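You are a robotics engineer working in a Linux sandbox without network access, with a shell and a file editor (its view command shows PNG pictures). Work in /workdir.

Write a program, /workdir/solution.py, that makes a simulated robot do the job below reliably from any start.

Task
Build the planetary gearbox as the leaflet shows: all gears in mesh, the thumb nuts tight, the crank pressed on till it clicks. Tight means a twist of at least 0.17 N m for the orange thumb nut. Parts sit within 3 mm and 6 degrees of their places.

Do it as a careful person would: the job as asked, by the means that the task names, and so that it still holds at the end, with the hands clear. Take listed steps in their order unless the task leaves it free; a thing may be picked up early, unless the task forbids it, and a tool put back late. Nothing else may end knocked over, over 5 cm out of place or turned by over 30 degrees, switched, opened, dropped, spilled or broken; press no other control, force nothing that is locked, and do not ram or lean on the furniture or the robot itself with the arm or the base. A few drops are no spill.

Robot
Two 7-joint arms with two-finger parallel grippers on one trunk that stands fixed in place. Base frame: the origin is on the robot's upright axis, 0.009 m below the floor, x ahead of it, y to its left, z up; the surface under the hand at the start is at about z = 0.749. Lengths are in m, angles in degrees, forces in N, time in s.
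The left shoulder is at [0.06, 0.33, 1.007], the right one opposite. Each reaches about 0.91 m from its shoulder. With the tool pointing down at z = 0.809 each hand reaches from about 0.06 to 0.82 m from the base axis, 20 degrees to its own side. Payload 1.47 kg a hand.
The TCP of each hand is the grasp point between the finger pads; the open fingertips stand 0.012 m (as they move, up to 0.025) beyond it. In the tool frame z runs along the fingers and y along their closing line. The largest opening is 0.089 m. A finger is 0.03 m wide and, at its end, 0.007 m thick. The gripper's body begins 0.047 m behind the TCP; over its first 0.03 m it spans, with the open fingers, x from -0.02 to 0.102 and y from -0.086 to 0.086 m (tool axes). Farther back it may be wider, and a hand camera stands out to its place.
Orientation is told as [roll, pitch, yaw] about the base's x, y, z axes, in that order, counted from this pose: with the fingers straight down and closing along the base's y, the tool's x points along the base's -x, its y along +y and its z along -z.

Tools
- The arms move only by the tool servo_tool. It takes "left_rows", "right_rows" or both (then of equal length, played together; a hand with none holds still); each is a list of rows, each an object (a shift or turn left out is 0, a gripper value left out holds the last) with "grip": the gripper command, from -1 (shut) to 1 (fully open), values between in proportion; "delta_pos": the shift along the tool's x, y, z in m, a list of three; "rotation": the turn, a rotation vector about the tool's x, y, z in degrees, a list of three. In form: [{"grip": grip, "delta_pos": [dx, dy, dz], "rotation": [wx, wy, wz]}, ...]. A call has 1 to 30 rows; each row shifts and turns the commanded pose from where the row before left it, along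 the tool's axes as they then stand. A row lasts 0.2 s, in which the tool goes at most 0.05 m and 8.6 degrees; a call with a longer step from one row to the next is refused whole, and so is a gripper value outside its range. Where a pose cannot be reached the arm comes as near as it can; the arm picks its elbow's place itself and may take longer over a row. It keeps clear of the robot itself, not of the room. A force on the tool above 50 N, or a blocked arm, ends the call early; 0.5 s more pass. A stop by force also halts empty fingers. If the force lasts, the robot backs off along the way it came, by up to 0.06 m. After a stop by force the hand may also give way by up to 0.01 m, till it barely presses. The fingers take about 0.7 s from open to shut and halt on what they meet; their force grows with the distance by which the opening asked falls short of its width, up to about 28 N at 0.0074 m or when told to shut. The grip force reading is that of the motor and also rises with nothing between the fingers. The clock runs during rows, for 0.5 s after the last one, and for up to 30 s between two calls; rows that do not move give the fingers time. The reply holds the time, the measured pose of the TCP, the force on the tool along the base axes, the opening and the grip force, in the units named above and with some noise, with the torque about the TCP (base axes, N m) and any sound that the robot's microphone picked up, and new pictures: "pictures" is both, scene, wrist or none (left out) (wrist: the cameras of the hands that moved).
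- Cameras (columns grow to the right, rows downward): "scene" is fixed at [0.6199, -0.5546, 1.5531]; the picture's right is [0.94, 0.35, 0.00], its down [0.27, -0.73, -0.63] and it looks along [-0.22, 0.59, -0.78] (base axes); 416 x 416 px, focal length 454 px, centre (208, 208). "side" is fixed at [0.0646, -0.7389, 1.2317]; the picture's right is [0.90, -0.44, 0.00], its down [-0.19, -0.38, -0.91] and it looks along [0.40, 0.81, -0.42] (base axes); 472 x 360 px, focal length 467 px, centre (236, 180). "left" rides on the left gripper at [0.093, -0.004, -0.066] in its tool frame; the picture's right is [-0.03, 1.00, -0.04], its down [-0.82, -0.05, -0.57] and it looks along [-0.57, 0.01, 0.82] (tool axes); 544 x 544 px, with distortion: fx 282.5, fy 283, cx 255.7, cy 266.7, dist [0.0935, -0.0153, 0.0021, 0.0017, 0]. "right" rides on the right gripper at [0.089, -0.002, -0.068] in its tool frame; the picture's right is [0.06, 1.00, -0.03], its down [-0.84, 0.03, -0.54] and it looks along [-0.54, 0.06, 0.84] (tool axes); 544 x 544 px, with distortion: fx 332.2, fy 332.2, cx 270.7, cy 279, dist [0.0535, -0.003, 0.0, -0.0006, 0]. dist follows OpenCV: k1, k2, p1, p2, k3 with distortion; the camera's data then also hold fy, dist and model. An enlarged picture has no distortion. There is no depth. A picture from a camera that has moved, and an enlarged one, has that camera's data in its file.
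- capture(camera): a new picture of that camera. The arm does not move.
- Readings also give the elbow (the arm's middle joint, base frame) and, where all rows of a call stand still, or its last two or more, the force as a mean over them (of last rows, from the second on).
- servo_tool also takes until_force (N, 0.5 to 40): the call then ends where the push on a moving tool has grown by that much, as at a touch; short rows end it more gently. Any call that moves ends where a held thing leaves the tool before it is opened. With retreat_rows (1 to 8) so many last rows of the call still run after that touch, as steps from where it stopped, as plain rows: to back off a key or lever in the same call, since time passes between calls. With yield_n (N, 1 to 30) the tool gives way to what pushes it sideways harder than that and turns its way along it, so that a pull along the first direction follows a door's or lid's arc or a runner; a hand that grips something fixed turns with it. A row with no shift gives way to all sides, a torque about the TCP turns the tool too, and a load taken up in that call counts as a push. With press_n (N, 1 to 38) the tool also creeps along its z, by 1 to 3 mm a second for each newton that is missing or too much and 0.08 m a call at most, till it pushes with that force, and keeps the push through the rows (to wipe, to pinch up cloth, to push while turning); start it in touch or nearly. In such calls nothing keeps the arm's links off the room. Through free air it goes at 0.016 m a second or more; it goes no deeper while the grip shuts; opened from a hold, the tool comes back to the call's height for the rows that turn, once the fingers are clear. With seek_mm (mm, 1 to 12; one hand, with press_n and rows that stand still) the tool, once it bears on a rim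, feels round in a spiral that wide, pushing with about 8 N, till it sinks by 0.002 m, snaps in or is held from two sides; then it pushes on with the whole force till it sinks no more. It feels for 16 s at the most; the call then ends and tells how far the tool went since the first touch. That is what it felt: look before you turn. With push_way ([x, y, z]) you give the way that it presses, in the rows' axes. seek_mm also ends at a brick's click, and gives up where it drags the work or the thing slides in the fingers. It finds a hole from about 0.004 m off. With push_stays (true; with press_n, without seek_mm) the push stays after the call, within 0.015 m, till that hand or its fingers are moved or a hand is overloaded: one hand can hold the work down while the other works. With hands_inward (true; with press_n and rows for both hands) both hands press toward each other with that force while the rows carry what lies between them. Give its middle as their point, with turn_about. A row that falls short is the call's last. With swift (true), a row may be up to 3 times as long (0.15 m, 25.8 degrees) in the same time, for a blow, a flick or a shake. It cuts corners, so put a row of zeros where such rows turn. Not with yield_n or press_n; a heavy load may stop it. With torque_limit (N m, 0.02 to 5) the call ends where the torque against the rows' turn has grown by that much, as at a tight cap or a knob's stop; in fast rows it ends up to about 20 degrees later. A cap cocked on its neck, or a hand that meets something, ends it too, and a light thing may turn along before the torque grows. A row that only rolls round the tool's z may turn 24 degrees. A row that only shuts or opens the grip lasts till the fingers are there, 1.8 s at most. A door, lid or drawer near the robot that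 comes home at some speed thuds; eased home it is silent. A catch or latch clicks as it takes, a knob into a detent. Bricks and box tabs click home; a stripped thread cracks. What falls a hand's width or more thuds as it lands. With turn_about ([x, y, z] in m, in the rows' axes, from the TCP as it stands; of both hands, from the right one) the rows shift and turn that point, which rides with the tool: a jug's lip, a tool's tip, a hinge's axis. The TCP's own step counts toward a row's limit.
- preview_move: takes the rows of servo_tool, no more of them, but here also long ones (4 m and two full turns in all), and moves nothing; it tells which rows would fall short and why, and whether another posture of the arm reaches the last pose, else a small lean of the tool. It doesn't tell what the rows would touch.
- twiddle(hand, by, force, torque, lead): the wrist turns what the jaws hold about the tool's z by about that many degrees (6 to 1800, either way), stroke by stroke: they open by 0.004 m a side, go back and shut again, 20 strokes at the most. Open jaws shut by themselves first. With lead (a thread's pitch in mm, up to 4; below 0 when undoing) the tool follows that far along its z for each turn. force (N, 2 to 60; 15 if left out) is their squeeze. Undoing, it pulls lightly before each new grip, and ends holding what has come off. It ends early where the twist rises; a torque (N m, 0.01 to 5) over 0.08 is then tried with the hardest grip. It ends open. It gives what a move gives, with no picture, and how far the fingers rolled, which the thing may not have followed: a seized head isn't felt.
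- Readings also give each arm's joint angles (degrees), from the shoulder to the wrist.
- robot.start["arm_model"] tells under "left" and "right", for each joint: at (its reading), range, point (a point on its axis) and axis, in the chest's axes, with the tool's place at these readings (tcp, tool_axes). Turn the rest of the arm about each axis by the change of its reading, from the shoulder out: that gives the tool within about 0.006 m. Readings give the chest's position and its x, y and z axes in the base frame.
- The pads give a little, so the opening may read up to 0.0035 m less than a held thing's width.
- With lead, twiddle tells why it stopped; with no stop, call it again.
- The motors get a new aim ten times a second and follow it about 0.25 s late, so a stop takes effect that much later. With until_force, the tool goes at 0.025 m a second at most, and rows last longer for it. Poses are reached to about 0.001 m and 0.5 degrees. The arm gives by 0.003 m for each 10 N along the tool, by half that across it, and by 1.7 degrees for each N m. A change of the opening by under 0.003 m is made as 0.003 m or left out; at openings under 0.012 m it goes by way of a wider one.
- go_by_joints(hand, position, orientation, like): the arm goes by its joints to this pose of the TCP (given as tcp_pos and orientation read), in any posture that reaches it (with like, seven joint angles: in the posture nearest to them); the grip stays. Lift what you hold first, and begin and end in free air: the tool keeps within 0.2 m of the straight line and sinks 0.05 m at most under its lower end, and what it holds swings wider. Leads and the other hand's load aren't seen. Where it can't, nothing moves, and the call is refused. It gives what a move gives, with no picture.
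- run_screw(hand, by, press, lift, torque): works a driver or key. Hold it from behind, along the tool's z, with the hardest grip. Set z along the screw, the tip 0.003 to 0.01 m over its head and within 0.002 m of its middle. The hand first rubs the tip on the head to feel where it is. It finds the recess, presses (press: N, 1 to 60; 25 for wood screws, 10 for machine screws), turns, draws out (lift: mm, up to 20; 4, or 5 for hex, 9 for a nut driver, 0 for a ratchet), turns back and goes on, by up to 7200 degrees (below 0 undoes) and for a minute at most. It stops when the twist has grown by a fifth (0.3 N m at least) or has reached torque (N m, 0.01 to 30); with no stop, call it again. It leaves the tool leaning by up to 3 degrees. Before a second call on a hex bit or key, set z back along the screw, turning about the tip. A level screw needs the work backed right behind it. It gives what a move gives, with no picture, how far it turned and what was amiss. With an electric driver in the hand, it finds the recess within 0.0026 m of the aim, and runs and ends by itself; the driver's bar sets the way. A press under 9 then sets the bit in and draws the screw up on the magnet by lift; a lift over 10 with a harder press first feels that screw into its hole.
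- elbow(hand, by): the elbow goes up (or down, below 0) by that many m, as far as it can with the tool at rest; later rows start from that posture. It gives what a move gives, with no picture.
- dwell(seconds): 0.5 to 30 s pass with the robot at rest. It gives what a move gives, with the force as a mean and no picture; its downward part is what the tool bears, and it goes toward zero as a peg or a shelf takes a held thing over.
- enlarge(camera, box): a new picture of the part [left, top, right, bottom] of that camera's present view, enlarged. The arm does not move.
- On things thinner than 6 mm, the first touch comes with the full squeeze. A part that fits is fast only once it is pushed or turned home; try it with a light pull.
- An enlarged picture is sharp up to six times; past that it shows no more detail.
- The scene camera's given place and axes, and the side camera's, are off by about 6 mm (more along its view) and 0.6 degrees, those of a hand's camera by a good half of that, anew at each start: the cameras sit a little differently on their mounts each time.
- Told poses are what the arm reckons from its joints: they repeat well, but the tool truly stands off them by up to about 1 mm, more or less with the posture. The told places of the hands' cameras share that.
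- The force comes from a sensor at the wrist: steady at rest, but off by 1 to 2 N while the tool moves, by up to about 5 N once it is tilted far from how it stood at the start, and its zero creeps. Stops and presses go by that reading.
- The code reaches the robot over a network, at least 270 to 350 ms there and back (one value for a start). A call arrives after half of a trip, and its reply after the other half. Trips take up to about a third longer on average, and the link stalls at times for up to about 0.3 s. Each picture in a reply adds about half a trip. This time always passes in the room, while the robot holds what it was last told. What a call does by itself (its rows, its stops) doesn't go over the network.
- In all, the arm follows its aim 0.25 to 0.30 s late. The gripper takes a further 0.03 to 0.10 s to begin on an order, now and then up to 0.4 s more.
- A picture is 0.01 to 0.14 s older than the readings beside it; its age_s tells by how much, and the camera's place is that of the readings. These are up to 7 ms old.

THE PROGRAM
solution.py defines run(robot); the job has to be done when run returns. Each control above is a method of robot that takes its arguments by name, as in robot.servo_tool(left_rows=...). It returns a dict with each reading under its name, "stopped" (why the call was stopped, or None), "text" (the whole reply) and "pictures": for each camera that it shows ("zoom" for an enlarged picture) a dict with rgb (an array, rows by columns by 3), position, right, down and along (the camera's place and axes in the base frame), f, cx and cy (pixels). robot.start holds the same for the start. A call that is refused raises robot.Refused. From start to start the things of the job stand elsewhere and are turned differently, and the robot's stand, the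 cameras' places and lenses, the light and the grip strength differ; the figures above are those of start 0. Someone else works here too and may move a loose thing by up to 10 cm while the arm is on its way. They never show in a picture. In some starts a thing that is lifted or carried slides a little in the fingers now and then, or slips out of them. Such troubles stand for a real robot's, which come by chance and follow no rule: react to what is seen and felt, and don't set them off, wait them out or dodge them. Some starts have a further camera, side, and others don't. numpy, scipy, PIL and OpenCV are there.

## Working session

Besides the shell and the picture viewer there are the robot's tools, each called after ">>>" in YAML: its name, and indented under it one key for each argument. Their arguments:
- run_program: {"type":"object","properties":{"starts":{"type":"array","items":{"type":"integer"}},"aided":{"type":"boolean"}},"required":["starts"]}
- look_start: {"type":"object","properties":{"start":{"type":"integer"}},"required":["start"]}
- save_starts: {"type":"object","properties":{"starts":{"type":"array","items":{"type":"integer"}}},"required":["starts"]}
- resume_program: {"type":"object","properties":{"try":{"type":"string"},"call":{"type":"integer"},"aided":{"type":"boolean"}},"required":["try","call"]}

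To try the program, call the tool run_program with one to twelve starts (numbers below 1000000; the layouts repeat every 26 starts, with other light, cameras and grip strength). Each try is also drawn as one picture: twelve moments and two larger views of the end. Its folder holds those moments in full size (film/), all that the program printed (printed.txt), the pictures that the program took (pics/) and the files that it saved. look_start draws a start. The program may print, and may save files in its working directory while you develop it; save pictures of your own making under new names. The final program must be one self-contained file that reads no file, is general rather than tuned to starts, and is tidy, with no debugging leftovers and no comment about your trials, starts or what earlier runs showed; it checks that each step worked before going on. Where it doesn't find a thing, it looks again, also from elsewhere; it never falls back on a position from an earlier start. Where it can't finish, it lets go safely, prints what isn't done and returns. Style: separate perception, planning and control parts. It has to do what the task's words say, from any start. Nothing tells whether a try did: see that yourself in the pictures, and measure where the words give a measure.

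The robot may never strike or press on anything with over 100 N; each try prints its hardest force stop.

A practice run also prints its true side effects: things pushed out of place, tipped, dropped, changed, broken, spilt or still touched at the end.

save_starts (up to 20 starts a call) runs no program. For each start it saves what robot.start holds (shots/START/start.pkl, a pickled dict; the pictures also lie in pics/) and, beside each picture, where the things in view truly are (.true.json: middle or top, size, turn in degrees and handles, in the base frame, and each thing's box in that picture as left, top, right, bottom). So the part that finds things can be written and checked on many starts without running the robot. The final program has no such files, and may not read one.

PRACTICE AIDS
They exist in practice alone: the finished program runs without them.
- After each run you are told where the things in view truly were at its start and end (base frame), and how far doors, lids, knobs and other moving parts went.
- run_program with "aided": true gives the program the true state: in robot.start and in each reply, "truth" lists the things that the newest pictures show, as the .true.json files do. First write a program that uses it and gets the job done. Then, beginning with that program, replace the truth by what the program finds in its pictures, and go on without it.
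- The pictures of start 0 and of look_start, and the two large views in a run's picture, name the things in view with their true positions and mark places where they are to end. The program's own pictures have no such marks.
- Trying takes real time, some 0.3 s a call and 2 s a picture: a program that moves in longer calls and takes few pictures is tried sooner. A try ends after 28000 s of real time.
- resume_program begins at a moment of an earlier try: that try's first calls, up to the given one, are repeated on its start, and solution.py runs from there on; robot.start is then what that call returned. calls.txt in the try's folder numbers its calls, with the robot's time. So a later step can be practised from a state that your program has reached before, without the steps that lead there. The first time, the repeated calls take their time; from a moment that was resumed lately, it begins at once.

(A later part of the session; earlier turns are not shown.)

```bash
cd /workdir && cat src/30_fit.py src/40_survey.py
```

```text
# ----------------------------------------------------------------------------------------------------------------
# Perception: fitting a model's outline to the edges in a picture
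# ----------------------------------------------------------------------------------------------------------------

Outline = namedtuple('Outline', 'points normals tints')
Fit = namedtuple('Fit', 'pose score')


class View:
    """A picture without distortion. camera is its pose; hand is the gripper as it stands in the picture."""

    def __init__(self, rgb, camera, focal, centre, hand):
        self.camera, self.focal, self.centre, self.hand = camera, focal, np.asarray(centre) - 0.5, hand
        self.rgb = cv2.GaussianBlur(np.asarray(rgb, np.float32), (0, 0), 0.8)
        self.size = np.array(self.rgb.shape[1::-1])

    def local(self, points):
        return (points - place_of(self.camera)) @ self.camera[:3, :3]

    def project(self, points):
        local = self.local(points)
        return self.centre + self.focal * local[..., :2] / np.maximum(local[..., 2:], 1e-6)

    def rays(self, pixels):
        return unit(np.c_[(pixels - self.centre) / self.focal, np.ones(len(pixels))] @ self.camera[:3, :3].T)

    def pixel_size(self, points):
        return np.maximum(self.local(points)[..., 2], 0.02) / self.focal

    def frames(self, points, margin=3):
        pixels = self.project(points)
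        return np.all((pixels > margin) & (pixels < self.size - 1 - margin), axis=-1)


def tint_strength(rgb, tint):
    red, green, blue = rgb[..., 0], rgb[..., 1], rgb[..., 2]
    if tint == RED:
        return (red - green - 0.6 * np.abs(green - blue)) / (red + green + 20) * 1.5
    if tint == TEAL:
        return (np.minimum(green, 1.3 * blue) - red) / (red + green + 20)
    if tint == YELLOW:
        return (np.minimum(green, red) - blue - np.maximum(0.7 * red - green, 0)) / (green + blue + 20)
    return np.log((rgb.min(axis=-1) if tint == WHITE else rgb.mean(axis=-1)) + 15)


def hidden(eye, points, things, tints=None, slack=1.2 * MM):
    """Which points lie behind one of the things, or, given their tints, before a solid of the same colour."""
    result = np.zeros(len(points), bool)
    distances = length(points - eye)
    for thing in things:
        origin = apply(inverse(thing.pose), eye)
        rays = unit(points - eye) @ thing.pose[:3, :3]
        offsets = thing.shape.middles - origin
        near = (offsets ** 2).sum(axis=1) - (rays @ offsets.T) ** 2 < thing.shape.radii ** 2
        for index in np.flatnonzero(near.any(axis=0)):
            solid, which = thing.shape.solids[index], np.flatnonzero(near[:, index] & ~result)
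            slope = rays[which] @ solid.faces[:, :3].T + 1e-12
            reach = -(solid.faces[:, :3] @ origin + solid.faces[:, 3]) / slope
            enter = np.where(slope < 0, reach, 0).max(axis=1)
            matters = enter < distances[which] - slack
            if tints is not None and solid.tint != PLAIN:
                matters |= tints[which] == solid.tint
            result[which] = matters & (enter < np.where(slope > 0, reach, np.inf).min(axis=1))
    return result


def silhouette(view, shape, pose, spacing):
    starts, ends, tints = [], [], []
    for solid in shape.solids:
        corners = apply(pose, solid.corners)
        order = cv2.convexHull(view.project(corners).astype(np.float32), returnPoints=False)[:, 0]
        starts.append(corners[order])
        ends.append(corners[np.r_[order[1:], order[0]]])
        tints += [solid.tint] * len(order)
    starts, ends = np.vstack(starts), np.vstack(ends)
    walked = np.r_[0, np.cumsum(length(ends - starts))]
    stations = np.arange(spacing / 2, walked[-1], spacing)
    edge = np.searchsorted(walked, stations) - 1
    share = (stations - walked[edge]) / np.diff(walked)[edge]
    along = unit(view.project(ends[edge]) - view.project(starts[edge]))
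    return Outline(starts[edge] + (ends - starts)[edge] * share[:, None], along[:, ::-1] * [1, -1],
                   np.array(tints)[edge])


def circle_outline(view, circle, pose, spacing):
    angles = np.linspace(0, 2 * np.pi, max(12, int(2 * np.pi * circle.radius * MM / spacing)), endpoint=False)
    radial = np.c_[np.cos(angles), np.sin(angles), 0 * angles]
    points = apply(pose, (radial * circle.radius + [*circle.at, circle.z]) * MM)
    pixels = view.project(points)
    along = unit(np.roll(pixels, -1, axis=0) - np.roll(pixels, 1, axis=0))
    seen = unit(place_of(view.camera) - points) @ pose[:3, 2] * circle.facing > 0.2
    normals = along[:, ::-1] * [-1, 1] * circle.outward * circle.facing
    return Outline(points[seen], normals[seen], np.full(seen.sum(), circle.tint))


def outline(view, shape, pose, others=(), coarseness=1.0):
    """The points of a shape's outline that the view should show, with their outward normals in the picture."""
    eye, pixel = place_of(view.camera), view.pixel_size(apply(pose, shape.middle))
    spacing = coarseness * max(1.5 * pixel, 0.3 * MM + shape.radius / 70)
    things = [view.hand, Part(shape, pose), *others]
    rim = silhouette(view, shape, pose, spacing)
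    beside = rim.points + max(1.5 * pixel, 0.3 * MM) * rim.normals @ view.camera[:3, :2].T
    pieces = [rim] + [circle_outline(view, circle, pose, spacing) for circle in shape.circles]
    points, normals, tints = (np.concatenate(column) for column in zip(*pieces))
    covered = np.r_[hidden(eye, beside, things, rim.tints), hidden(eye, points[len(beside):], things, slack=2 * MM)]
    keep = view.frames(points) & ~covered
    return Outline(points[keep], normals[keep], tints[keep])


def search(view, shape, guesses, radius, others=()):
    """The guessed poses, each slid level by up to radius to where it suits the picture best; the best first."""
    pixel = view.pixel_size(apply(guesses[0], shape.middle))
    shrink = max(1.0, (0.25 * MM + max(shape.radius / 120, radius / 60)) / pixel)
    small = cv2.resize(view.rgb, None, fx=1 / shrink, fy=1 / shrink, interpolation=cv2.INTER_AREA)
    span = int(np.ceil(radius / pixel / shrink))
    windows, fits = {}, []
    for tint in {piece.tint for piece in (*shape.solids, *shape.circles)}:
        strength = cv2.GaussianBlur(tint_strength(small, tint), (0, 0), 0.8)
        fall = -np.dstack(np.gradient(strength)[::-1])
        fall /= length(fall)[..., None] + 0.03
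        fall = np.pad(fall, ((span + 1, span + 1), (span + 1, span + 1), (0, 0)))
        windows[tint] = np.lib.stride_tricks.sliding_window_view(fall, (2 * span + 1,) * 2, axis=(0, 1))
    for pose in guesses:
        edges = outline(view, shape, pose, others, coarseness=2)
        cells = np.round((view.project(edges.points) + 0.5) / shrink + 0.5).astype(int)
        total = np.zeros((2 * span + 1,) * 2)
        for tint, window in windows.items():
            mine = edges.tints == tint
            match = np.einsum('nkij,nk->nij', window[cells[mine, 1], cells[mine, 0]],
                              edges.normals[mine].astype(np.float32))
            total += (np.abs(match) if tint == PLAIN else np.maximum(match, -0.5 * match * (tint == WHITE))).sum(0)
        row, column = np.unravel_index(total.argmax(), total.shape)
        middle = apply(pose, shape.middle)
        ray = view.rays(view.project(middle[None]) + shrink * np.array([column - span, row - span]))[0]
        moved = place_of(view.camera) + ray * (middle[2] - view.camera[2, 3]) / min(ray[2], -0.05)
        fits.append(Fit(shift(moved - middle) @ pose if total.any() else pose, total.max() / (len(cells) + 10)))
    return sorted(fits, key=lambda fit: -fit.score)


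def edge_profiles(view, edges, span):
    """How strong an edge of the right colour lies at each pixel step along each outline point's normal."""
    steps = np.arange(-span - 3, span + 4)
    lines = view.project(edges.points)[:, None] + edges.normals[:, None] * steps[:, None]
    across = edges.normals[:, None, ::-1] * [1, -1]
    colours = sum(cv2.remap(view.rgb, (lines + side * across).astype(np.float32), None, cv2.INTER_LINEAR,
                            borderMode=cv2.BORDER_REPLICATE) for side in (-1, 0, 1)) / 3
    inner, outer = colours[:, 2:-4], colours[:, 4:-2]
    profiles = length(inner - outer) / (colours.mean(axis=(1, 2))[:, None] + 25)
    for tint in set(edges.tints) - {PLAIN}:
        mine = edges.tints == tint
        strength = tint_strength(colours[mine], tint)
        fall = strength[:, 1:-5] - strength[:, 5:-1]
        profiles[mine] *= np.clip(fall / 0.12, 0.4 if tint == WHITE else 0.0, 1.0)
    return profiles


def nearest_edges(profiles, expected, width):
    """For each profile the place and strength of its best peak near the expected step."""
    before, here, after = profiles[:, :-2], profiles[:, 1:-1], profiles[:, 2:]
    steps = np.arange(here.shape[1]) - here.shape[1] // 2
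    places = steps + np.clip((after - before) / (2 * (2 * here - before - after) + 1e-9), -0.5, 0.5)
    peaks = np.where((here >= before) & (here > after), here, 0)
    best = (peaks / (peaks + 0.3) * np.exp(-0.5 * ((places - expected[:, None]) / width) ** 2)).argmax(axis=1)
    rows = np.arange(len(best))
    return places[rows, best], peaks[rows, best]


def refine(views, shape, pose, spread, prior=None, axes=None, others=(), radius=1.5 * MM):
    """Pulls a pose onto the edges in the views. spread is how far it may differ from the prior: three shifts and
    three turns, along and about axes. The score is the share of the outline that then lies on an edge."""
    prior = pose if prior is None else prior
    axes = np.eye(3) if axes is None else axes
    spread = np.r_[spread[:3], np.radians(spread[3:])] + 1e-7
    score = 0.0
    for radii in ((radius, radius, radius / 2), (radius / 2, 0.4 * MM, 0.25 * MM, 0.25 * MM)):
        sights = []
        for view in views:
            edges = outline(view, shape, pose, others)
            if len(edges.points) >= 12:
                pixel = view.pixel_size(apply(pose, shape.middle))
                profiles = edge_profiles(view, edges, int(2 * radii[0] / pixel) + 4)
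                sights.append((view, apply(inverse(pose), edges.points), edges, pixel, profiles))
        if not sights:
            return Fit(pose, 0.0)
        for width in radii:
            middle = apply(pose, shape.middle)
            drift = np.r_[(middle - apply(prior, shape.middle)) @ axes,
                          np.radians(turn_of(pose @ inverse(prior))) @ axes]
            rows, wanted, matched = [np.diag(1 / spread)], [-drift / spread], []
            for view, model, edges, pixel, profiles in sights:
                points = apply(pose, model)
                now = ((view.project(points) - view.project(edges.points)) * edges.normals).sum(axis=1)
                tolerance = max(width / pixel, 1.0)
                found, strength = nearest_edges(profiles, now, tolerance)
                miss = found - now
                local = view.local(points)
                pull = np.c_[edges.normals, -(edges.normals * local[:, :2]).sum(axis=1) / local[:, 2]]
                pull = pull * (view.focal / local[:, 2:]) @ view.camera[:3, :3].T
                trust = strength ** 2 / (strength ** 2 + 0.08 ** 2) / (1 + (2 * miss / tolerance) ** 2) ** 2
                weight = np.sqrt(trust * min(1.0, 60 / len(miss))) / max(0.4, 0.1 * MM / pixel)
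                rows.append(np.c_[pull @ axes, np.cross(points - middle, pull) @ axes] * weight[:, None])
                wanted.append(miss * weight)
                matched.append((strength > 0.05) & (np.abs(miss) < max(0.9, 0.3 * MM / pixel)))
            step = np.linalg.lstsq(np.vstack(rows), np.concatenate(wanted), rcond=None)[0]
            pose = shift(middle + axes @ step[:3]) @ turn(*np.degrees(axes @ step[3:])) @ shift(-middle) @ pose
            score = np.concatenate(matched).mean()
    return Fit(pose, score)


def resting(height_spread, tilt_spread=0.0):
    """The spread of a thing that rests on something level."""
    return np.array([0.05, 0.05, height_spread, tilt_spread, tilt_spread, 30])


def all_turns(shape, pose):
    """The pose turned about the upright through its middle, in steps fine enough for a search."""
    period = shape.period if abs(pose[2, 2]) > 0.99 else 360
    middle = apply(pose, shape.middle)
    return [shift(middle) @ turn(z=angle) @ shift(-middle) @ pose
            for angle in np.arange(0, max(period, 1), 4 if shape.radius > 0.06 else 7.5)]


def nearest_alike(shape, pose, earlier):
    """Of the poses in which the shape looks the same, the one nearest to an earlier pose."""
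    turned_by = yaw_of(inverse(earlier) @ pose)
    return pose @ turn(z=(wrap(turned_by, shape.period) if shape.period else 0) - turned_by)


def locate(view, shape, guesses, radius, spread, others=()):
    """The best fit of a shape within radius of any of the guessed poses."""
    rough = search(view, shape, guesses, radius, others)
    return max((refine([view], shape, fit.pose, spread, others=others) for fit in rough[:2]),
               key=lambda fit: fit.score)


# ----------------------------------------------------------------------------------------------------------------
# Perception: the bench as a whole
# ----------------------------------------------------------------------------------------------------------------

BENCH_LOW, BENCH_HIGH = np.array([0.17, -0.72, 0.70]), np.array([1.1, 0.72, 1.08])
CELL = 1.5 * MM

Patch = namedtuple('Patch', 'tint middle radius')


def cover(view, things):
    """The pixels that the things cover."""
    mask = np.zeros(view.rgb.shape[:2], np.uint8)
    for thing in things:
        for solid in thing.shape.solids:
            pixels = np.clip(view.project(apply(thing.pose, solid.corners)), -5000, 5000)
            cv2.fillConvexPoly(mask, cv2.convexHull(pixels.astype(np.int32)), 1)
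    return mask


def hand_mask(view):
    return cv2.dilate(cover(view, [view.hand]), np.ones((25, 25))) > 0


def stereo_points(first, second):
    """Points on whatever has a pattern, from two views that were taken side by side."""
    left, right = (first, second) if first.local(place_of(second.camera))[0] > 0 else (second, first)
    baseline = place_of(right.camera) - place_of(left.camera)
    down = unit(np.cross(left.camera[:3, 2], baseline))
    axes = np.c_[unit(baseline), down, np.cross(unit(baseline), down)]
    lens = np.array([[left.focal, 0, left.centre[0]], [0, left.focal, left.centre[1]], [0, 0, 1]])
    greys, masks, margin = [], [], 128
    for view in (left, right):
        warp = lens @ axes.T @ view.camera[:3, :3] @ inverse(lens)
        grey = cv2.warpPerspective(np.sqrt(255 * view.rgb.mean(axis=2)), warp, tuple(view.size),
                                   borderMode=cv2.BORDER_REPLICATE)
        greys.append(np.pad(grey.round().astype(np.uint8), ((0, 0), (margin, 0))))
        masks.append(hand_mask(view))
    matcher = cv2.StereoSGBM_create(0, margin, 7, P1=300, P2=1500, disp12MaxDiff=1, preFilterCap=31,
                                    uniquenessRatio=20, speckleWindowSize=300, speckleRange=1)
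    disparity = matcher.compute(*greys)[:, margin:] / 16
    rows, columns = np.indices(disparity.shape, dtype=np.float32)
    sources = (columns - disparity).astype(np.float32)
    slopes = [cv2.Sobel(grey[:, margin:], cv2.CV_32F, 1, 0) for grey in greys]
    mine, other = slopes[0], cv2.remap(slopes[1] * ~masks[1], sources, rows, cv2.INTER_LINEAR)
    likeness = 2 * cv2.blur(mine * other, (11, 11)) / (cv2.blur(mine ** 2 + other ** 2, (11, 11)) + 20)
    good = (disparity > 8) & (sources > 3) & (likeness > 0.85) & (np.abs(mine) > 16) & ~masks[0]
    local = np.c_[columns[good], rows[good], np.ones(good.sum())] @ inverse(lens).T
    points = place_of(left.camera) + local * (left.focal * length(baseline) / disparity[good, None]) @ axes.T
    return points[np.all((points > BENCH_LOW) & (points < BENCH_HIGH), axis=1)]


def commonest_height(points):
    counts, edges = np.histogram(points[:, 2], np.arange(BENCH_LOW[2], BENCH_LOW[2] + 0.1, 2 * MM))
    return edges[np.convolve(counts, np.hanning(9), 'same').argmax()]


class PlanView:
    """A view redrawn as seen from straight above the bench."""

    def __init__(self, view, table):
        xs, ys = (np.arange(BENCH_LOW[axis], BENCH_HIGH[axis], CELL) for axis in (0, 1))
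        self.view = view
        self.points = np.stack(np.broadcast_arrays(xs[:, None], ys[None], table + 10 * MM), axis=-1)
        self.pixels = view.project(self.points).astype(np.float32)
        self.rgb = cv2.remap(view.rgb, self.pixels, None, cv2.INTER_LINEAR, borderMode=cv2.BORDER_REFLECT)

    def open_cells(self, known):
        """The cells that are in view and covered neither by the hand nor by one of the known things."""
        covered = cv2.dilate(cover(self.view, known), np.ones((9, 9))) | hand_mask(self.view)
        return cv2.remap(1 - covered, self.pixels, None, cv2.INTER_NEAREST)

    def dark_disc(self, radius, seen):
        """Where a disc of this radius is most evenly darker than what lies round it, if anywhere."""
        light = cv2.GaussianBlur(tint_strength(self.rgb, PLAIN), (0, 0), 1)
        light[seen == 0], votes = np.nan, 0.0
        for angle in range(0, 360, 10):
            inner, outer = (np.roll(light, -np.round(polar(radius + step, angle) / CELL).astype(int), (0, 1))
                            for step in (-8 * MM, 14 * MM))
            votes = votes + np.nan_to_num(np.clip((outer - inner) / 0.3, -1, 1)) / 36
        votes = cv2.GaussianBlur(votes, (0, 0), 2)
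        best = np.unravel_index(votes.argmax(), votes.shape)
        return [Patch(PLAIN, self.points[best], radius)] if votes[best] > 0.35 else []

    def tinted(self, tint, seen):
        """The patches that have clearly more of a tint than what lies round them."""
        strength = tint_strength(self.rgb, tint)
        offset = 3 if tint == WHITE else -1
        background = cv2.medianBlur(np.uint8(np.clip((strength - offset) * 90, 0, 255)), 71) / 90 + offset
        mask = seen & (strength - background > {RED: 0.08, TEAL: 0.12, YELLOW: 0.15, WHITE: 0.2}[tint])
        if tint == WHITE:
            mask &= tint_strength(self.rgb, PLAIN) - strength < 0.2
        mask = cv2.morphologyEx(mask, cv2.MORPH_CLOSE, np.ones((3, 3)))
        contours = cv2.findContours(mask, cv2.RETR_EXTERNAL, cv2.CHAIN_APPROX_SIMPLE)[0]
        circles = [cv2.minEnclosingCircle(contour) for contour in contours
                   if cv2.contourArea(cv2.convexHull(contour)) * CELL ** 2 > 40 * MM ** 2]
        return [Patch(tint, self.points[round(row), round(column)], radius * CELL)
                for (column, row), radius in circles]

    def patches(self, tint, known):
        seen = self.open_cells(known)
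        return self.dark_disc(BASE.footprint, seen) if tint == PLAIN else self.tinted(tint, seen)


def could_be(patch, shape):
    return patch.tint == shape.tint and 0.55 * shape.footprint < patch.radius < 2.2 * shape.radius


def identify(view, patch, shapes, floor, tumbled, others=()):
    """Which of the shapes suits a patch best, and its fit. A tumbled part may lie any way up."""
    fits = []
    for shape in shapes:
        for tilt in (0, *(RESTS.get(shape, ()) if tumbled or shape is CRANK else ())):
            guesses = all_turns(shape, shift([*patch.middle[:2], floor]) @ lying(shape, tilt))
            radius = abs(patch.radius - shape.footprint) + 0.2 * shape.radius + 8 * MM
            fits.append((shape, locate(view, shape, guesses, radius, resting(4 * MM, 5 if tilt else 0), others)))
    return max(fits, key=lambda pair: pair[1].score)


def calibrate(views, points):
    """The camera's error on its mount, and the true place of one point that each view has measured."""
    seen = np.array([view.local(point) for view, point in zip(views, points)])

    def misses(values):
        error = shift(values[:3] * MM) @ turn(*values[3:6])
        off = np.array([apply(inverse(view.camera @ error), values[6:] * MM) for view in views]) - seen
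        in_depth = unit(seen) * (off * unit(seen)).sum(axis=1)[:, None]
        return np.r_[(off - 0.85 * in_depth).ravel() / (0.15 * MM), values[:3] / 5, values[3:6] / 0.5]

    values = least_squares(misses, np.r_[np.zeros(6), np.mean(points, axis=0) / MM]).x
    values = least_squares(misses, values, loss='soft_l1').x
    return shift(values[:3] * MM) @ turn(*values[3:6]), values[6:] * MM, np.std(misses(values))


class Bench:
    """What is known of the bench: its height, the things of the kit, and points on everything else."""

    def __init__(self):
        self.table = None
        self.parts = []
        self.clutter = np.empty((0, 3))
        self.extent = None
        self.last_seen = []

    @property
    def base(self):
        return self.all(BASE)[0]

    @property
    def landmark(self):
        """The part that shows best how the gearbox stands."""
        return (self.fitted(BRIDGE) + self.fitted(RING) + [self.base])[0]

    def all(self, shape):
        return [part for part in self.parts if part.shape is shape]

    def fitted(self, shape):
        return [part for part in self.parts if part.host and part.shape is shape]

    def loose(self, shape):
        return [part for part in self.all(shape) if not part.host]

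    def missing(self):
        return [shape for shape, count in KIT.items() if len(self.all(shape)) < count]

    def near(self, point, radius, but=None):
        return [part for part in self.parts
                if part is not but and length((part.middle - point)[:2]) < radius + part.shape.radius]

    def left_over(self):
        counts = {shape: count - len(self.fitted(shape)) for shape, count in KIT.items() if shape is not BASE}
        return ', '.join(f'{count} x {shape.name}' for shape, count in counts.items() if count)

    def is_on_base(self, part):
        return length((part.middle - self.base.middle)[:2]) < BASE.footprint

    def may_hold(self, point):
        """Whether a point is one at which a missing part may lie: near the others and not in the clutter."""
        return bool(self.near(point, 0.25)) and length((self.clutter - point)[:, :2]).min(initial=1) > 8 * MM

    def add(self, part):
        """Takes note of a part unless another is known in its place. Tells whether it is new."""
        if any(length(other.middle - part.middle) < 12 * MM for other in self.parts):
            return False
        self.parts.append(part)
        return True

    def lose(self, part, point):
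        self.parts.remove(part)
        self.last_seen.append(np.r_[point[:2], self.table])

    def settle(self, part, seat):
        """Takes note that a part is built in. It sits on its pin, so its place tells where its host now stands."""
        self.put(seat.host, shift((place_of(part.pose) - seat.point) * [1, 1, 0]) @ seat.host.pose)
        part.pose, part.host = level(seat.point, yaw_of(part.pose)), seat.host

    def put(self, part, pose):
        """Gives a part a new pose, and with it all that rides on it."""
        for rider in self.parts:
            if rider.host is part:
                self.put(rider, pose @ inverse(part.pose) @ rider.pose)
        part.pose = pose

    def set_table(self, height):
        for part in self.parts:
            part.pose = raised(part.pose, height - self.table)
        self.table = height

    def take_stock(self, points):
        """Keeps the points that belong to no part as clutter, and the area over which the parts lie as safe ground."""
        clouds = np.vstack([part.cloud for part in self.parts])
        self.extent = ConvexHull(clouds[:, :2]).equations
        points = points[points[:, 2] > self.table + 15 * MM]
        points = points[cKDTree(clouds * [1, 1, 0.5]).query(points * [1, 1, 0.5])[0] > 22 * MM]
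        crowd = cKDTree(points)
        tops = thinned(points, 10 * MM)
        tops = tops[crowd.query_ball_point(tops, 12 * MM, return_length=True) > 25]
        columns = np.vstack([tops - depth * UP for depth in np.arange(0, 0.35, 0.02)])
        self.clutter = thinned(columns[columns[:, 2] > self.table], 15 * MM)
```

```bash
cd /workdir && cat src/50_reach.py src/60_plan.py src/65_leaflet.py
```

```text
# ----------------------------------------------------------------------------------------------------------------
# Planning: what an arm reaches
# ----------------------------------------------------------------------------------------------------------------

ROW_SHIFT, ROW_TURN = 0.04, 7.5


def hand_pose(point, yaw, lean=0.0):
    """The tool at a point with its camera looking toward yaw; a lean swings the fingers toward the camera's side."""
    return level(point, yaw) @ turn(y=lean) @ FINGERS_DOWN


class Reach:
    """An arm seen as a shoulder, an elbow above the line to the wrist, and a wrist that can't turn all round."""

    UPPER_ARM, FOREARM, WRIST_OFFSET, HAND, GIRTH = 0.2977, 0.3512, 0.076, 0.247, 0.055

    def __init__(self, shoulder):
        self.shoulder = shoulder

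    def bearing(self, point):
        return heading(point - self.shoulder)

    def distance(self, point):
        return length((point - self.shoulder)[:2])

    def coordinates(self, pose):
        """Place, lean (a rotation vector) and twist, which is 0 with the camera away from the shoulder."""
        lean = swing(-UP, pose[:3, 2])
        return np.r_[place_of(pose), lean, wrap(yaw_of(turn(*-lean) @ pose) - self.bearing(place_of(pose)))]

    def pose_at(self, coordinates):
        point, lean, twist = coordinates[:3], coordinates[3:6], coordinates[6]
        return shift(point) @ turn(*lean) @ hand_pose(0, twist + self.bearing(point) + 180)

    def joints(self, pose):
        """The places of the elbow, of the wrist's joint and of the top of the hand."""
        along = pose[:3, 2]
        top = place_of(pose) - self.HAND * along
        wrist = top - self.WRIST_OFFSET * unit(np.cross(along, toward(self.bearing(top) + 90)))
        span = np.clip(length(wrist - self.shoulder), 0.1, self.UPPER_ARM + self.FOREARM)
        out = (span ** 2 + self.UPPER_ARM ** 2 - self.FOREARM ** 2) / (2 * span)
        line = unit(wrist - self.shoulder)
        rise = np.sqrt(max(self.UPPER_ARM ** 2 - out ** 2, 0)) * unit(UP - line * line[2])
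        return self.shoulder + out * line + rise, wrist, top

    def strain(self, pose):
        """0 for an easy pose, 1 or more near a limit and infinite beyond it."""
        _, wrist, top = self.joints(pose)
        along, bearing = pose[:3, 2], self.bearing(top)
        sideways, inward = (np.degrees(np.arcsin(along @ toward(bearing + angle))) for angle in (90, 180))
        shares = np.array([(length(wrist - self.shoulder) - 0.59) / 0.045,
                           (0.3 - self.distance(top)) / 0.08,
                           (abs(self.coordinates(pose)[6]) + abs(sideways) - 125) / 33,
                           (abs(sideways) - 5) / 35, (inward - 10) / 25])
        return np.inf if shares.max() > 1 else (np.maximum(shares, 0) ** 2).sum()

    def ease(self, point):
        """The strain of working straight down on a point."""
        return self.strain(hand_pose(point + 0.03 * UP, self.bearing(point) + 180))

    def line(self, start, end, step=ROW_SHIFT):
        """The poses of the rows that lead from one pose to another."""
        first, last = self.coordinates(start), self.coordinates(end)
        count = max(1, int(np.ceil(length(last[:3] - first[:3]) / step - 1e-6)))
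        while True:
            poses = [self.pose_at(stage) for stage in np.linspace(first, last, count + 1)]
            widest = max(length(turn_of(inverse(before) @ after)) for before, after in itertools.pairwise(poses))
            if widest <= ROW_TURN:
                return poses[1:]
            count = int(np.ceil(count * widest / ROW_TURN))


# ----------------------------------------------------------------------------------------------------------------
# Planning: grasps, places to set things down, viewpoints and routes
# ----------------------------------------------------------------------------------------------------------------

Grasp = namedtuple('Grasp', 'tool width cost')  # tool is the hand's pose in the frame of the part
Transfer = namedtuple('Transfer', 'cost reach grasp opening goal')

STRAIGHT, LEANING, FOR_RIGHTING = (0,), (0, 15, 25, 35, 45, -15), (-10, -17)
WIDEST_LEAN = 57


def grasps(part, leans, to_fit=False):
    """The ways to take a part with the closing line level, the pads as low as they may go."""
    frame = part.pose if part.upright else shift([*part.middle[:2], part.cloud[:, 2].min()])
    posed = inverse(frame) @ part.pose
    for hold in HOLDS[part.shape]:
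        contacts = apply(posed, [np.r_[hold.at, z] * MM for z in np.linspace(hold.low, hold.high, 8)])
        floor, tip = (hold.low if part.upright else 1.6) * MM, fingertip(hold.width * MM)
        for angle, lean in itertools.product(hold.headings if hold.fits or not to_fit else (), leans):
            line = posed[:3, :3] @ toward(angle)
            if abs(line[2]) > 0.13:
                continue
            axes, found = hand_pose(0, heading(line) - 90, lean), []
            for slide in (0,) if part.upright and not lean else np.arange(-16, 17, 2) * MM:
                point = contacts.mean(axis=0) + slide * toward(heading(line) - 90)
                point[2] = floor + 15 * MM * abs(axes[2, 0])
                tool = placed(axes, point - tip * axes[:3, 2])
                local = apply(inverse(tool), contacts)
                bite = np.minimum(15 * MM - np.abs(local[:, 0]), tip - local[:, 2]).max()
                if bite > 2.5 * MM:
                    found.append(Grasp(inverse(posed) @ tool, hold.width * MM, 4 * MM / bite + abs(lean) / 50))
            yield from sorted(found, key=lambda grasp: grasp.cost)[:1 if part.upright else None]


def facing(tool, mount, point, distance, slant):
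    """The tool moved so that its camera has a point at this distance, and at this angle toward the fingers."""
    return shift(point - apply(tool, place_of(mount) + distance * turn(y=-slant)[:3, 2])) @ tool


def lean_of(tool):
    return np.degrees(np.arctan2(tool[2, 0], -tool[2, 2]))


class Planner:
    def __init__(self, bench, reaches):
        self.bench, self.reaches = bench, reaches
        self.failures = []

    def wariness(self, reach, tool):
        """The cost of a pose for being like one in which something went wrong."""
        return sum(max(0.0, 1 - length(turn_of(inverse(pose) @ tool)) / 50)
                   for failed, pose in self.failures
                   if failed is reach and length(place_of(pose) - place_of(tool)) < 0.04)

    def obstacles(self, but=None):
        """Points on everything that stands on the bench, and the room to be left round each."""
        parts = np.vstack([np.empty((0, 3))] + [part.cloud for part in self.bench.parts if part is not but])
        return np.vstack([parts, self.bench.clutter]), np.r_[np.zeros(len(parts)), [12 * MM] * len(self.bench.clutter)]

    def clearance(self, reach, tool, boxes, obstacles):
        """How far the hand's boxes and the forearm keep from the obstacles and, but for the fingers, the bench."""
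        points, room = obstacles
        slack = np.where(boxes[:, 1, 2] > -0.005, 0, 3 * MM)
        middles, halves = boxes.mean(axis=1), np.ptp(boxes, axis=1) / 2
        undersides = apply(tool, middles)[:, 2] - halves @ np.abs(tool[2, :3]) - slack
        gaps = [0.03, undersides[slack > 0].min() - self.bench.table]
        close = (np.abs(points[:, :2] - tool[:2, 3]).max(axis=1) < 0.22) & (points[:, 2] > undersides.min() - 0.04)
        local, heights, local_room = apply(inverse(tool), points[close]), points[close, 2], room[close]
        for middle, half, underside, margin in zip(middles, halves, undersides, slack):
            tall = heights > underside - 0.04
            distances = length(np.maximum(np.abs(local[tall] - middle) - half, 0)) - local_room[tall]
            gaps.append(distances.min(initial=1) - margin)
        joints = (*reach.joints(tool), apply(tool, [0, 0, -0.2]))
        lowest = min(joint[2] for joint in joints) - reach.GIRTH
        tall = points[points[:, 2] > lowest - 0.03]
        gaps += [distance_to_segment(tall, *link).min(initial=1) - reach.GIRTH for link in itertools.pairwise(joints)]
        return min(*gaps, lowest - self.bench.table)

    def crowding(self, reach, tool, gap, obstacles):
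        clearance = self.clearance(reach, tool, hand_boxes(gap), obstacles)
        return (3 * MM / clearance) ** 2 if clearance > 1 * MM else np.inf

    def picks(self, part, options):
        """The workable ways to pick a part up, as transfers without a goal, the cheapest first."""
        obstacles, found = self.obstacles(but=part), []
        own = part.cloud, np.zeros(len(part.shape.cloud))
        for grasp, reach in itertools.product(options, self.reaches):
            tool = part.pose @ grasp.tool
            cost = grasp.cost + reach.strain(tool)
            if cost < np.inf and self.clearance(reach, tool, hand_boxes(grasp.width + 6 * MM), own) > 1 * MM:
                for spare, penalty in ((14 * MM, 0.0), (7 * MM, 0.4)):
                    crowding = self.crowding(reach, tool, grasp.width + spare, obstacles)
                    total = cost + crowding + penalty + self.wariness(reach, tool)
                    found.append(Transfer(total, reach, grasp, grasp.width + spare, None))
                    if crowding < 0.4:
                        break
        return sorted((pick for pick in found if pick.cost < np.inf), key=lambda pick: pick.cost)

    def cheapest(self, part, transfers):
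        """The best of the transfers, counting what it takes to put the part at the goal; None if none will do."""
        obstacles, known, best = self.obstacles(but=part), {}, None
        for transfer in sorted(transfers, key=lambda transfer: transfer.cost):
            if best and transfer.cost >= best.cost:
                break
            reach, tool, gap = transfer.reach, transfer.goal @ transfer.grasp.tool, transfer.grasp.width + LETTING_GO
            key = reach, gap, (tool.round(4) + 0.0).tobytes()
            if key not in known:
                known[key] = reach.strain(tool)
                if known[key] < np.inf:
                    known[key] += self.crowding(reach, tool, gap, obstacles) + self.wariness(reach, tool)
            if transfer.cost + known[key] < (best.cost if best else np.inf):
                best = transfer._replace(cost=transfer.cost + known[key])
        return best

    def fitting(self, part, goals):
        """The transfer that takes a part straight to one of the goals."""
        picks = self.picks(part, grasps(part, STRAIGHT, to_fit=True)) if part.upright else []
        return self.cheapest(part, [
            pick._replace(goal=goal, cost=pick.cost + abs(wrap(yaw_of(goal) - yaw_of(part.pose))) / 1000)
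            for pick, goal in itertools.product(picks, goals)])

    def free_spots(self, part, destination):
        """Free places from which an arm can take a part on to its destination, each with a cost."""
        low, high, table = BENCH_LOW, BENCH_HIGH, self.bench.table
        grid = np.mgrid[low[0]:high[0]:0.01, low[1]:high[1]:0.01].reshape(2, -1).T
        inside = -(grid @ self.bench.extent[:, :2].T + self.bench.extent[:, 2]).max(axis=1)
        room = cKDTree(self.obstacles(but=part)[0][:, :2]).query(grid)[0] - part.shape.radius
        usable = (inside > min(part.shape.radius, 0.04)) & (room > 8 * MM)
        spots = np.c_[grid, np.full(len(grid), table), 0.015 / room][usable]
        for spot in thinned(spots[np.argsort(spots[:, 3])], [0.06, 0.06, 1, np.inf]):
            onward = min(reach.ease(spot[:3]) + reach.ease(destination) for reach in self.reaches)
            if onward < np.inf:
                yield spot[:3], spot[3] + 2 * onward + length(spot[:3] - part.middle)

    def relay(self, part, destination):
        """The transfer that sets a part down as it lies, where it is handier."""
        rest = shift(-np.r_[part.middle[:2], part.cloud[:, 2].min()]) @ part.pose
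        if part.upright:
            rest = turn(z=yaw_of(part.pose)) @ lying(part.shape, 0)
        picks = self.picks(part, grasps(part, LEANING))
        picks = [pick for reach in self.reaches for pick in [pick for pick in picks if pick.reach is reach][:3]]
        transfers = []
        for pick, (spot, cost), yaw in itertools.product(picks, self.free_spots(part, destination),
                                                         range(-150, 181, 30)):
            goal = level(spot, yaw) @ rest
            cost += abs(yaw) / 500 + 1 - goal[:3, 2] @ toward(pick.reach.bearing(spot))
            transfers.append(pick._replace(goal=goal, cost=pick.cost + cost))
        return self.cheapest(part, transfers)

    def righting(self, part, destination):
        """The transfer that turns a lying part so nearly upright that it settles on its foot."""
        spots, transfers, seen = list(self.free_spots(part, destination)), [], set()
        for pick in self.picks(part, grasps(part, FOR_RIGHTING)):
            axis = pick.grasp.tool[2, :3]
            short = np.degrees(np.arctan2(axis[0], -axis[2])) % 360 - WIDEST_LEAN
            key = pick.reach, pick.grasp.tool.tobytes()
            if short > 125 or key in seen:
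                continue
            seen.add(key)
            tool = hand_pose(0, 180, WIDEST_LEAN + min(short, 0))
            rest = tool @ inverse(pick.grasp.tool)
            foot = apply(rest, part.shape.corners)[:, 2].min()
            fall = max(0.0, foot - apply(tool, box_corners(hand_boxes(pick.grasp.width)))[:, 2].min() + 1 * MM)
            rest = shift(-np.r_[apply(rest, part.shape.middle)[:2], foot - fall]) @ rest
            transfers += [pick._replace(goal=level(spot, pick.reach.bearing(spot) + aside) @ rest,
                                        cost=pick.cost + cost + max(short, 0) / 20 + fall / (3 * MM))
                          for (spot, cost), aside in itertools.product(spots, (0, -12, 12)) if fall < 8 * MM]
        return self.cheapest(part, transfers)

    def handier(self, part, destination):
        return (not part.upright and self.righting(part, destination)) or self.relay(part, destination)

    def awkwardness(self, base_pose):
        """The strain of working over the studs of a base that stands so."""
        studs = apply(base_pose, [np.r_[polar(STUD_CIRCLE, angle), STUD_TOP + 30] * MM for angle in THIRDS])
        return sum(min(reach.ease(stud) for reach in self.reaches) for stud in studs)

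    def nearer_base(self):
        """Where the base should stand for the arms to reach all its studs, if that isn't where it is; and the parts
        that are in its way."""
        base, options = self.bench.base, []
        if self.awkwardness(base.pose) < 0.5:
            return None, []
        clouds = {part: part.cloud[:, :2] for part in self.bench.near(base.middle, 0.2, base)}
        for distance, angle in itertools.product((0.01, 0.02, 0.03, 0.04, 0.06, 0.08), range(100, 261, 20)):
            point = place_of(base.pose) + distance * toward(angle)
            if length((self.bench.clutter - point)[:, :2]).min(initial=1) > BASE.footprint + 0.02:
                blocking = [part for part, cloud in clouds.items()
                            if length(cloud - point[:2]).min() < BASE.footprint + 0.012]
                for yaw in (0, -20, 20):
                    goal = level(point, yaw_of(base.pose) + yaw)
                    effort = (distance / 0.07) ** 2 + abs(yaw) / 200 + len(blocking) / 4 + 2 * (distance > 0.045)
                    options.append((self.awkwardness(goal) + effort, goal, blocking))
        return min([(self.awkwardness(base.pose), None, []), *options], key=lambda option: option[0])[1:]

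    def swing_room(self, reach, tool, gap, part):
        """How far the hand can roll round a part, back and onward from a pose, in steps of the part's period."""
        obstacles, twist = self.obstacles(but=part), reach.coordinates(tool)[6]

        def is_free(angle):
            pose = tool @ turn(z=angle)
            return abs(twist - angle) < 150 and self.clearance(reach, pose, hand_boxes(gap), obstacles) > 2 * MM

        return [max(itertools.takewhile(is_free, np.arange(1, 11) * way * part.shape.period), key=abs, default=0)
                for way in (-1, 1)]

    def viewpoints(self, reach, mount, point, radius, like, boxes, but=None):
        """Poses from which the hand's camera looks steeply down on a ball, those nearest to a given pose first."""
        obstacles, found = self.obstacles(but), []
        for extra, lean, yaw in itertools.product((0, 0.05, 0.12), (0, 20, 40), range(-160, 181, 20)):
            distance = max(0.17, 2.4 * radius) + extra
            slant = np.degrees(np.arcsin(radius / distance)) + 4
            tool = hand_pose(0, heading(like[:3, 1]) - 90 + yaw, lean)
            tool = facing(tool, mount, point, distance, slant)
            cost = reach.strain(tool) / 2 + abs(yaw) / 120 + abs(lean - lean_of(like)) / 30 + extra * 8
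            if cost < np.inf:
                found.append((cost + self.wariness(reach, tool), tool))
        return (tool for _, tool in sorted(found, key=lambda pair: pair[0])
                if self.clearance(reach, tool, boxes, obstacles) > 15 * MM)

    def round_trip(self, reach, mount, point, boxes):
        """Poses that show the camera a point from all sides and in all parts of its picture."""
        obstacles = self.obstacles()
        for twist, lean, slant, distance in ((-130, 0, 28, 0.21), (-65, 0, 14, 0.19), (0, 25, 35, 0.21),
                                             (0, 0, 25, 0.3), (0, -20, 22, 0.2), (65, 0, 42, 0.24),
                                             (130, 0, 14, 0.19), (130, 0, 40, 0.23)):
            tool = facing(hand_pose(0, reach.bearing(point) + 180 + twist, lean), mount, point, distance, slant)
            if reach.strain(tool) < np.inf and self.clearance(reach, tool, boxes, obstacles) > 12 * MM:
                yield tool

    def route(self, reach, start, goal, boxes, but=None):
        """The corners of the lowest way up, across and down that keeps clear of everything."""
        obstacles = self.obstacles(but)
        for height in self.bench.table + np.array([0.07, 0.1, 0.13, 0.16, 0.2, 0.25, 0.31, 0.38]):
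            first, last = (raised(pose, max(0.0, height - pose[2, 3])) for pose in (start, goal))
            if all(self.clearance(reach, pose, boxes, obstacles) > 12 * MM
                   for pose in (first, *reach.line(first, last, 0.02))):
                break
        return [pose for pose, then in ((first, start), (last, goal)) if pose[2, 3] > then[2, 3] + 1 * MM] + [goal]


# ----------------------------------------------------------------------------------------------------------------
# Planning: the leaflet
# ----------------------------------------------------------------------------------------------------------------

class Seat:
    """Where a part goes: over a point of its host. The heights are those of the part's foot above the bench: at
    entry it meets its pin, at catch it has to be pressed or screwed on, below release the fingers would be in the
    way, and at height it is home. pin is the shape to aim by, if not the host; yaw tells how to turn the part."""

    def __init__(self, bench, shape, host, at, entry, height, catch=None, release=None, pin=None, yaw=None):
        self.bench, self.shape, self.host, self.at, self.pin = bench, shape, host, np.r_[at, 0] * MM, pin
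        self.entry, self.height = entry * MM, height * MM
        self.catch, self.release = (catch or height) * MM, (release or height) * MM
        self.yaw = yaw or (lambda seat: yaw_of(host.pose))
        self.transfer = None

    def at_height(self, height):
        return np.r_[apply(self.host.pose, self.at)[:2], self.bench.table + height]

    @property
    def point(self):
        return self.at_height(self.height)

    @property
    def guide(self):
        return Part(self.pin, shift(self.at_height(self.entry - self.pin.height))) if self.pin else self.host

    @property
    def hover(self):
        """The height at which a held part is clear of the studs and doesn't hide its pin."""
        return max(STUD_TOP * MM + 0.02, self.entry + 0.03)

    def goals(self):
        return [level(self.at_height(self.release), self.yaw(self) + angle)
                for angle in range(0, 360, self.shape.period % 360 or 15)]

    def yaw_near(self, yaw):
        """The turn of the part that fits and is nearest to a given one."""
        if self.shape in (BEARING, SPACER, NUT, CRANK):
            return yaw
        return yaw + wrap(self.yaw(self) - yaw, self.shape.period)

    def way_in(self, yaw, start):
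        """The poses through which the part goes down from a height. A planet's teeth have next to no room at the
        ring's wall, so it dips into the ring a little nearer to the middle."""
        inward = 1.2 * MM * toward(heading(self.bench.base.middle - self.point))
        points, dip = [self.at_height(start)], 33 * MM
        if self.shape is PLANET and start > dip + 2 * MM:
            points = [points[0] + inward, self.at_height(dip) + inward, self.at_height(dip - 0.5 * MM)]
        return [level(point, yaw) for point in (*points, self.at_height(self.release))]

    def nudges(self):
        """The small changes of aim to try, one after the other, till the part goes in."""
        twist = np.degrees(1 * MM / self.shape.footprint) if self.shape.period in (30, 120) else 0
        return [np.eye(4)] + [level(radius * MM * toward(angle), side * twist)
                              for radius, angles in ((1.0, (0, 180, 90, 270)), (1.8, (45, 225, 135, 315)))
                              for angle, side in zip(angles, (1, -1, -0.5, 0.5))]

    def perched(self):
        """The part that sits on this seat's pin and has yet to be pressed or screwed home, if there is one."""
        return next((part for part in self.bench.loose(self.shape) if self.catch > self.height
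                     and length((place_of(part.pose) - self.point)[:2]) < 5 * MM and tilt_of(part.pose) < 15
                     and -3 * MM < part.pose[2, 3] - self.point[2] < self.catch - self.height + 2 * MM), None)


def planet_yaw(seat):
    """The turn that puts a planet's tooth into a gap of the ring, which has three times as many."""
    ring = seat.bench.fitted(RING)[0].pose
    direction = heading(seat.point - place_of(ring))
    return direction + 3 * (yaw_of(ring) - direction)


def sun_yaw(seat):
    """The turn that gives the sun a gap for each planet's nearest tooth."""
    yaws = [15 + 2 * heading(planet.middle - seat.point) - yaw_of(planet.pose) for planet in seat.bench.fitted(PLANET)]
    return heading(sum(toward(12 * yaw) for yaw in yaws)) / 12


def leaflet(bench):
    """The seats in the leaflet's order."""
    base, centre, shaft_top = bench.base, (0, 0), 80.2
    pins, studs = ([polar(radius, angle) for angle in THIRDS] for radius in (PLANET_CIRCLE, STUD_CIRCLE))
    yield Seat(bench, BEARING, base, centre, PIN_TOP, 14.3, catch=38, pin=PIN)
    yield Seat(bench, CARRIER, base, centre, PIN_TOP, 15.3, pin=PIN)
    carrier = bench.fitted(CARRIER)[0]
    yield from (Seat(bench, BEARING, carrier, pin, 34.2, 24.6, catch=31.6) for pin in pins)
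    yield Seat(bench, RING, base, centre, STUD_TOP, 14.2)
    for bearing in [bearing for bearing in bench.fitted(BEARING) if bearing.host is carrier]:
        yield Seat(bench, PLANET, bearing, centre, 38.2, 26.1, yaw=planet_yaw)
    yield Seat(bench, SUN, base, centre, PIN_TOP, 24, pin=PIN, yaw=sun_yaw)
    sun = bench.fitted(SUN)[0]
    yield from (Seat(bench, SPACER, base, stud, STUD_TOP, 38.2, pin=STUD) for stud in studs)
    yield Seat(bench, BRIDGE, base, centre, shaft_top, 56.1)
    yield Seat(bench, BEARING, sun, centre, shaft_top, 60.1, catch=78, release=65, pin=PIN)
    yield from (Seat(bench, NUT, base, stud, STUD_TOP, 65.3, catch=71, pin=STUD) for stud in studs)
    yield Seat(bench, CRANK, sun, centre, shaft_top, 70.1, catch=71.1, pin=PIN)
```

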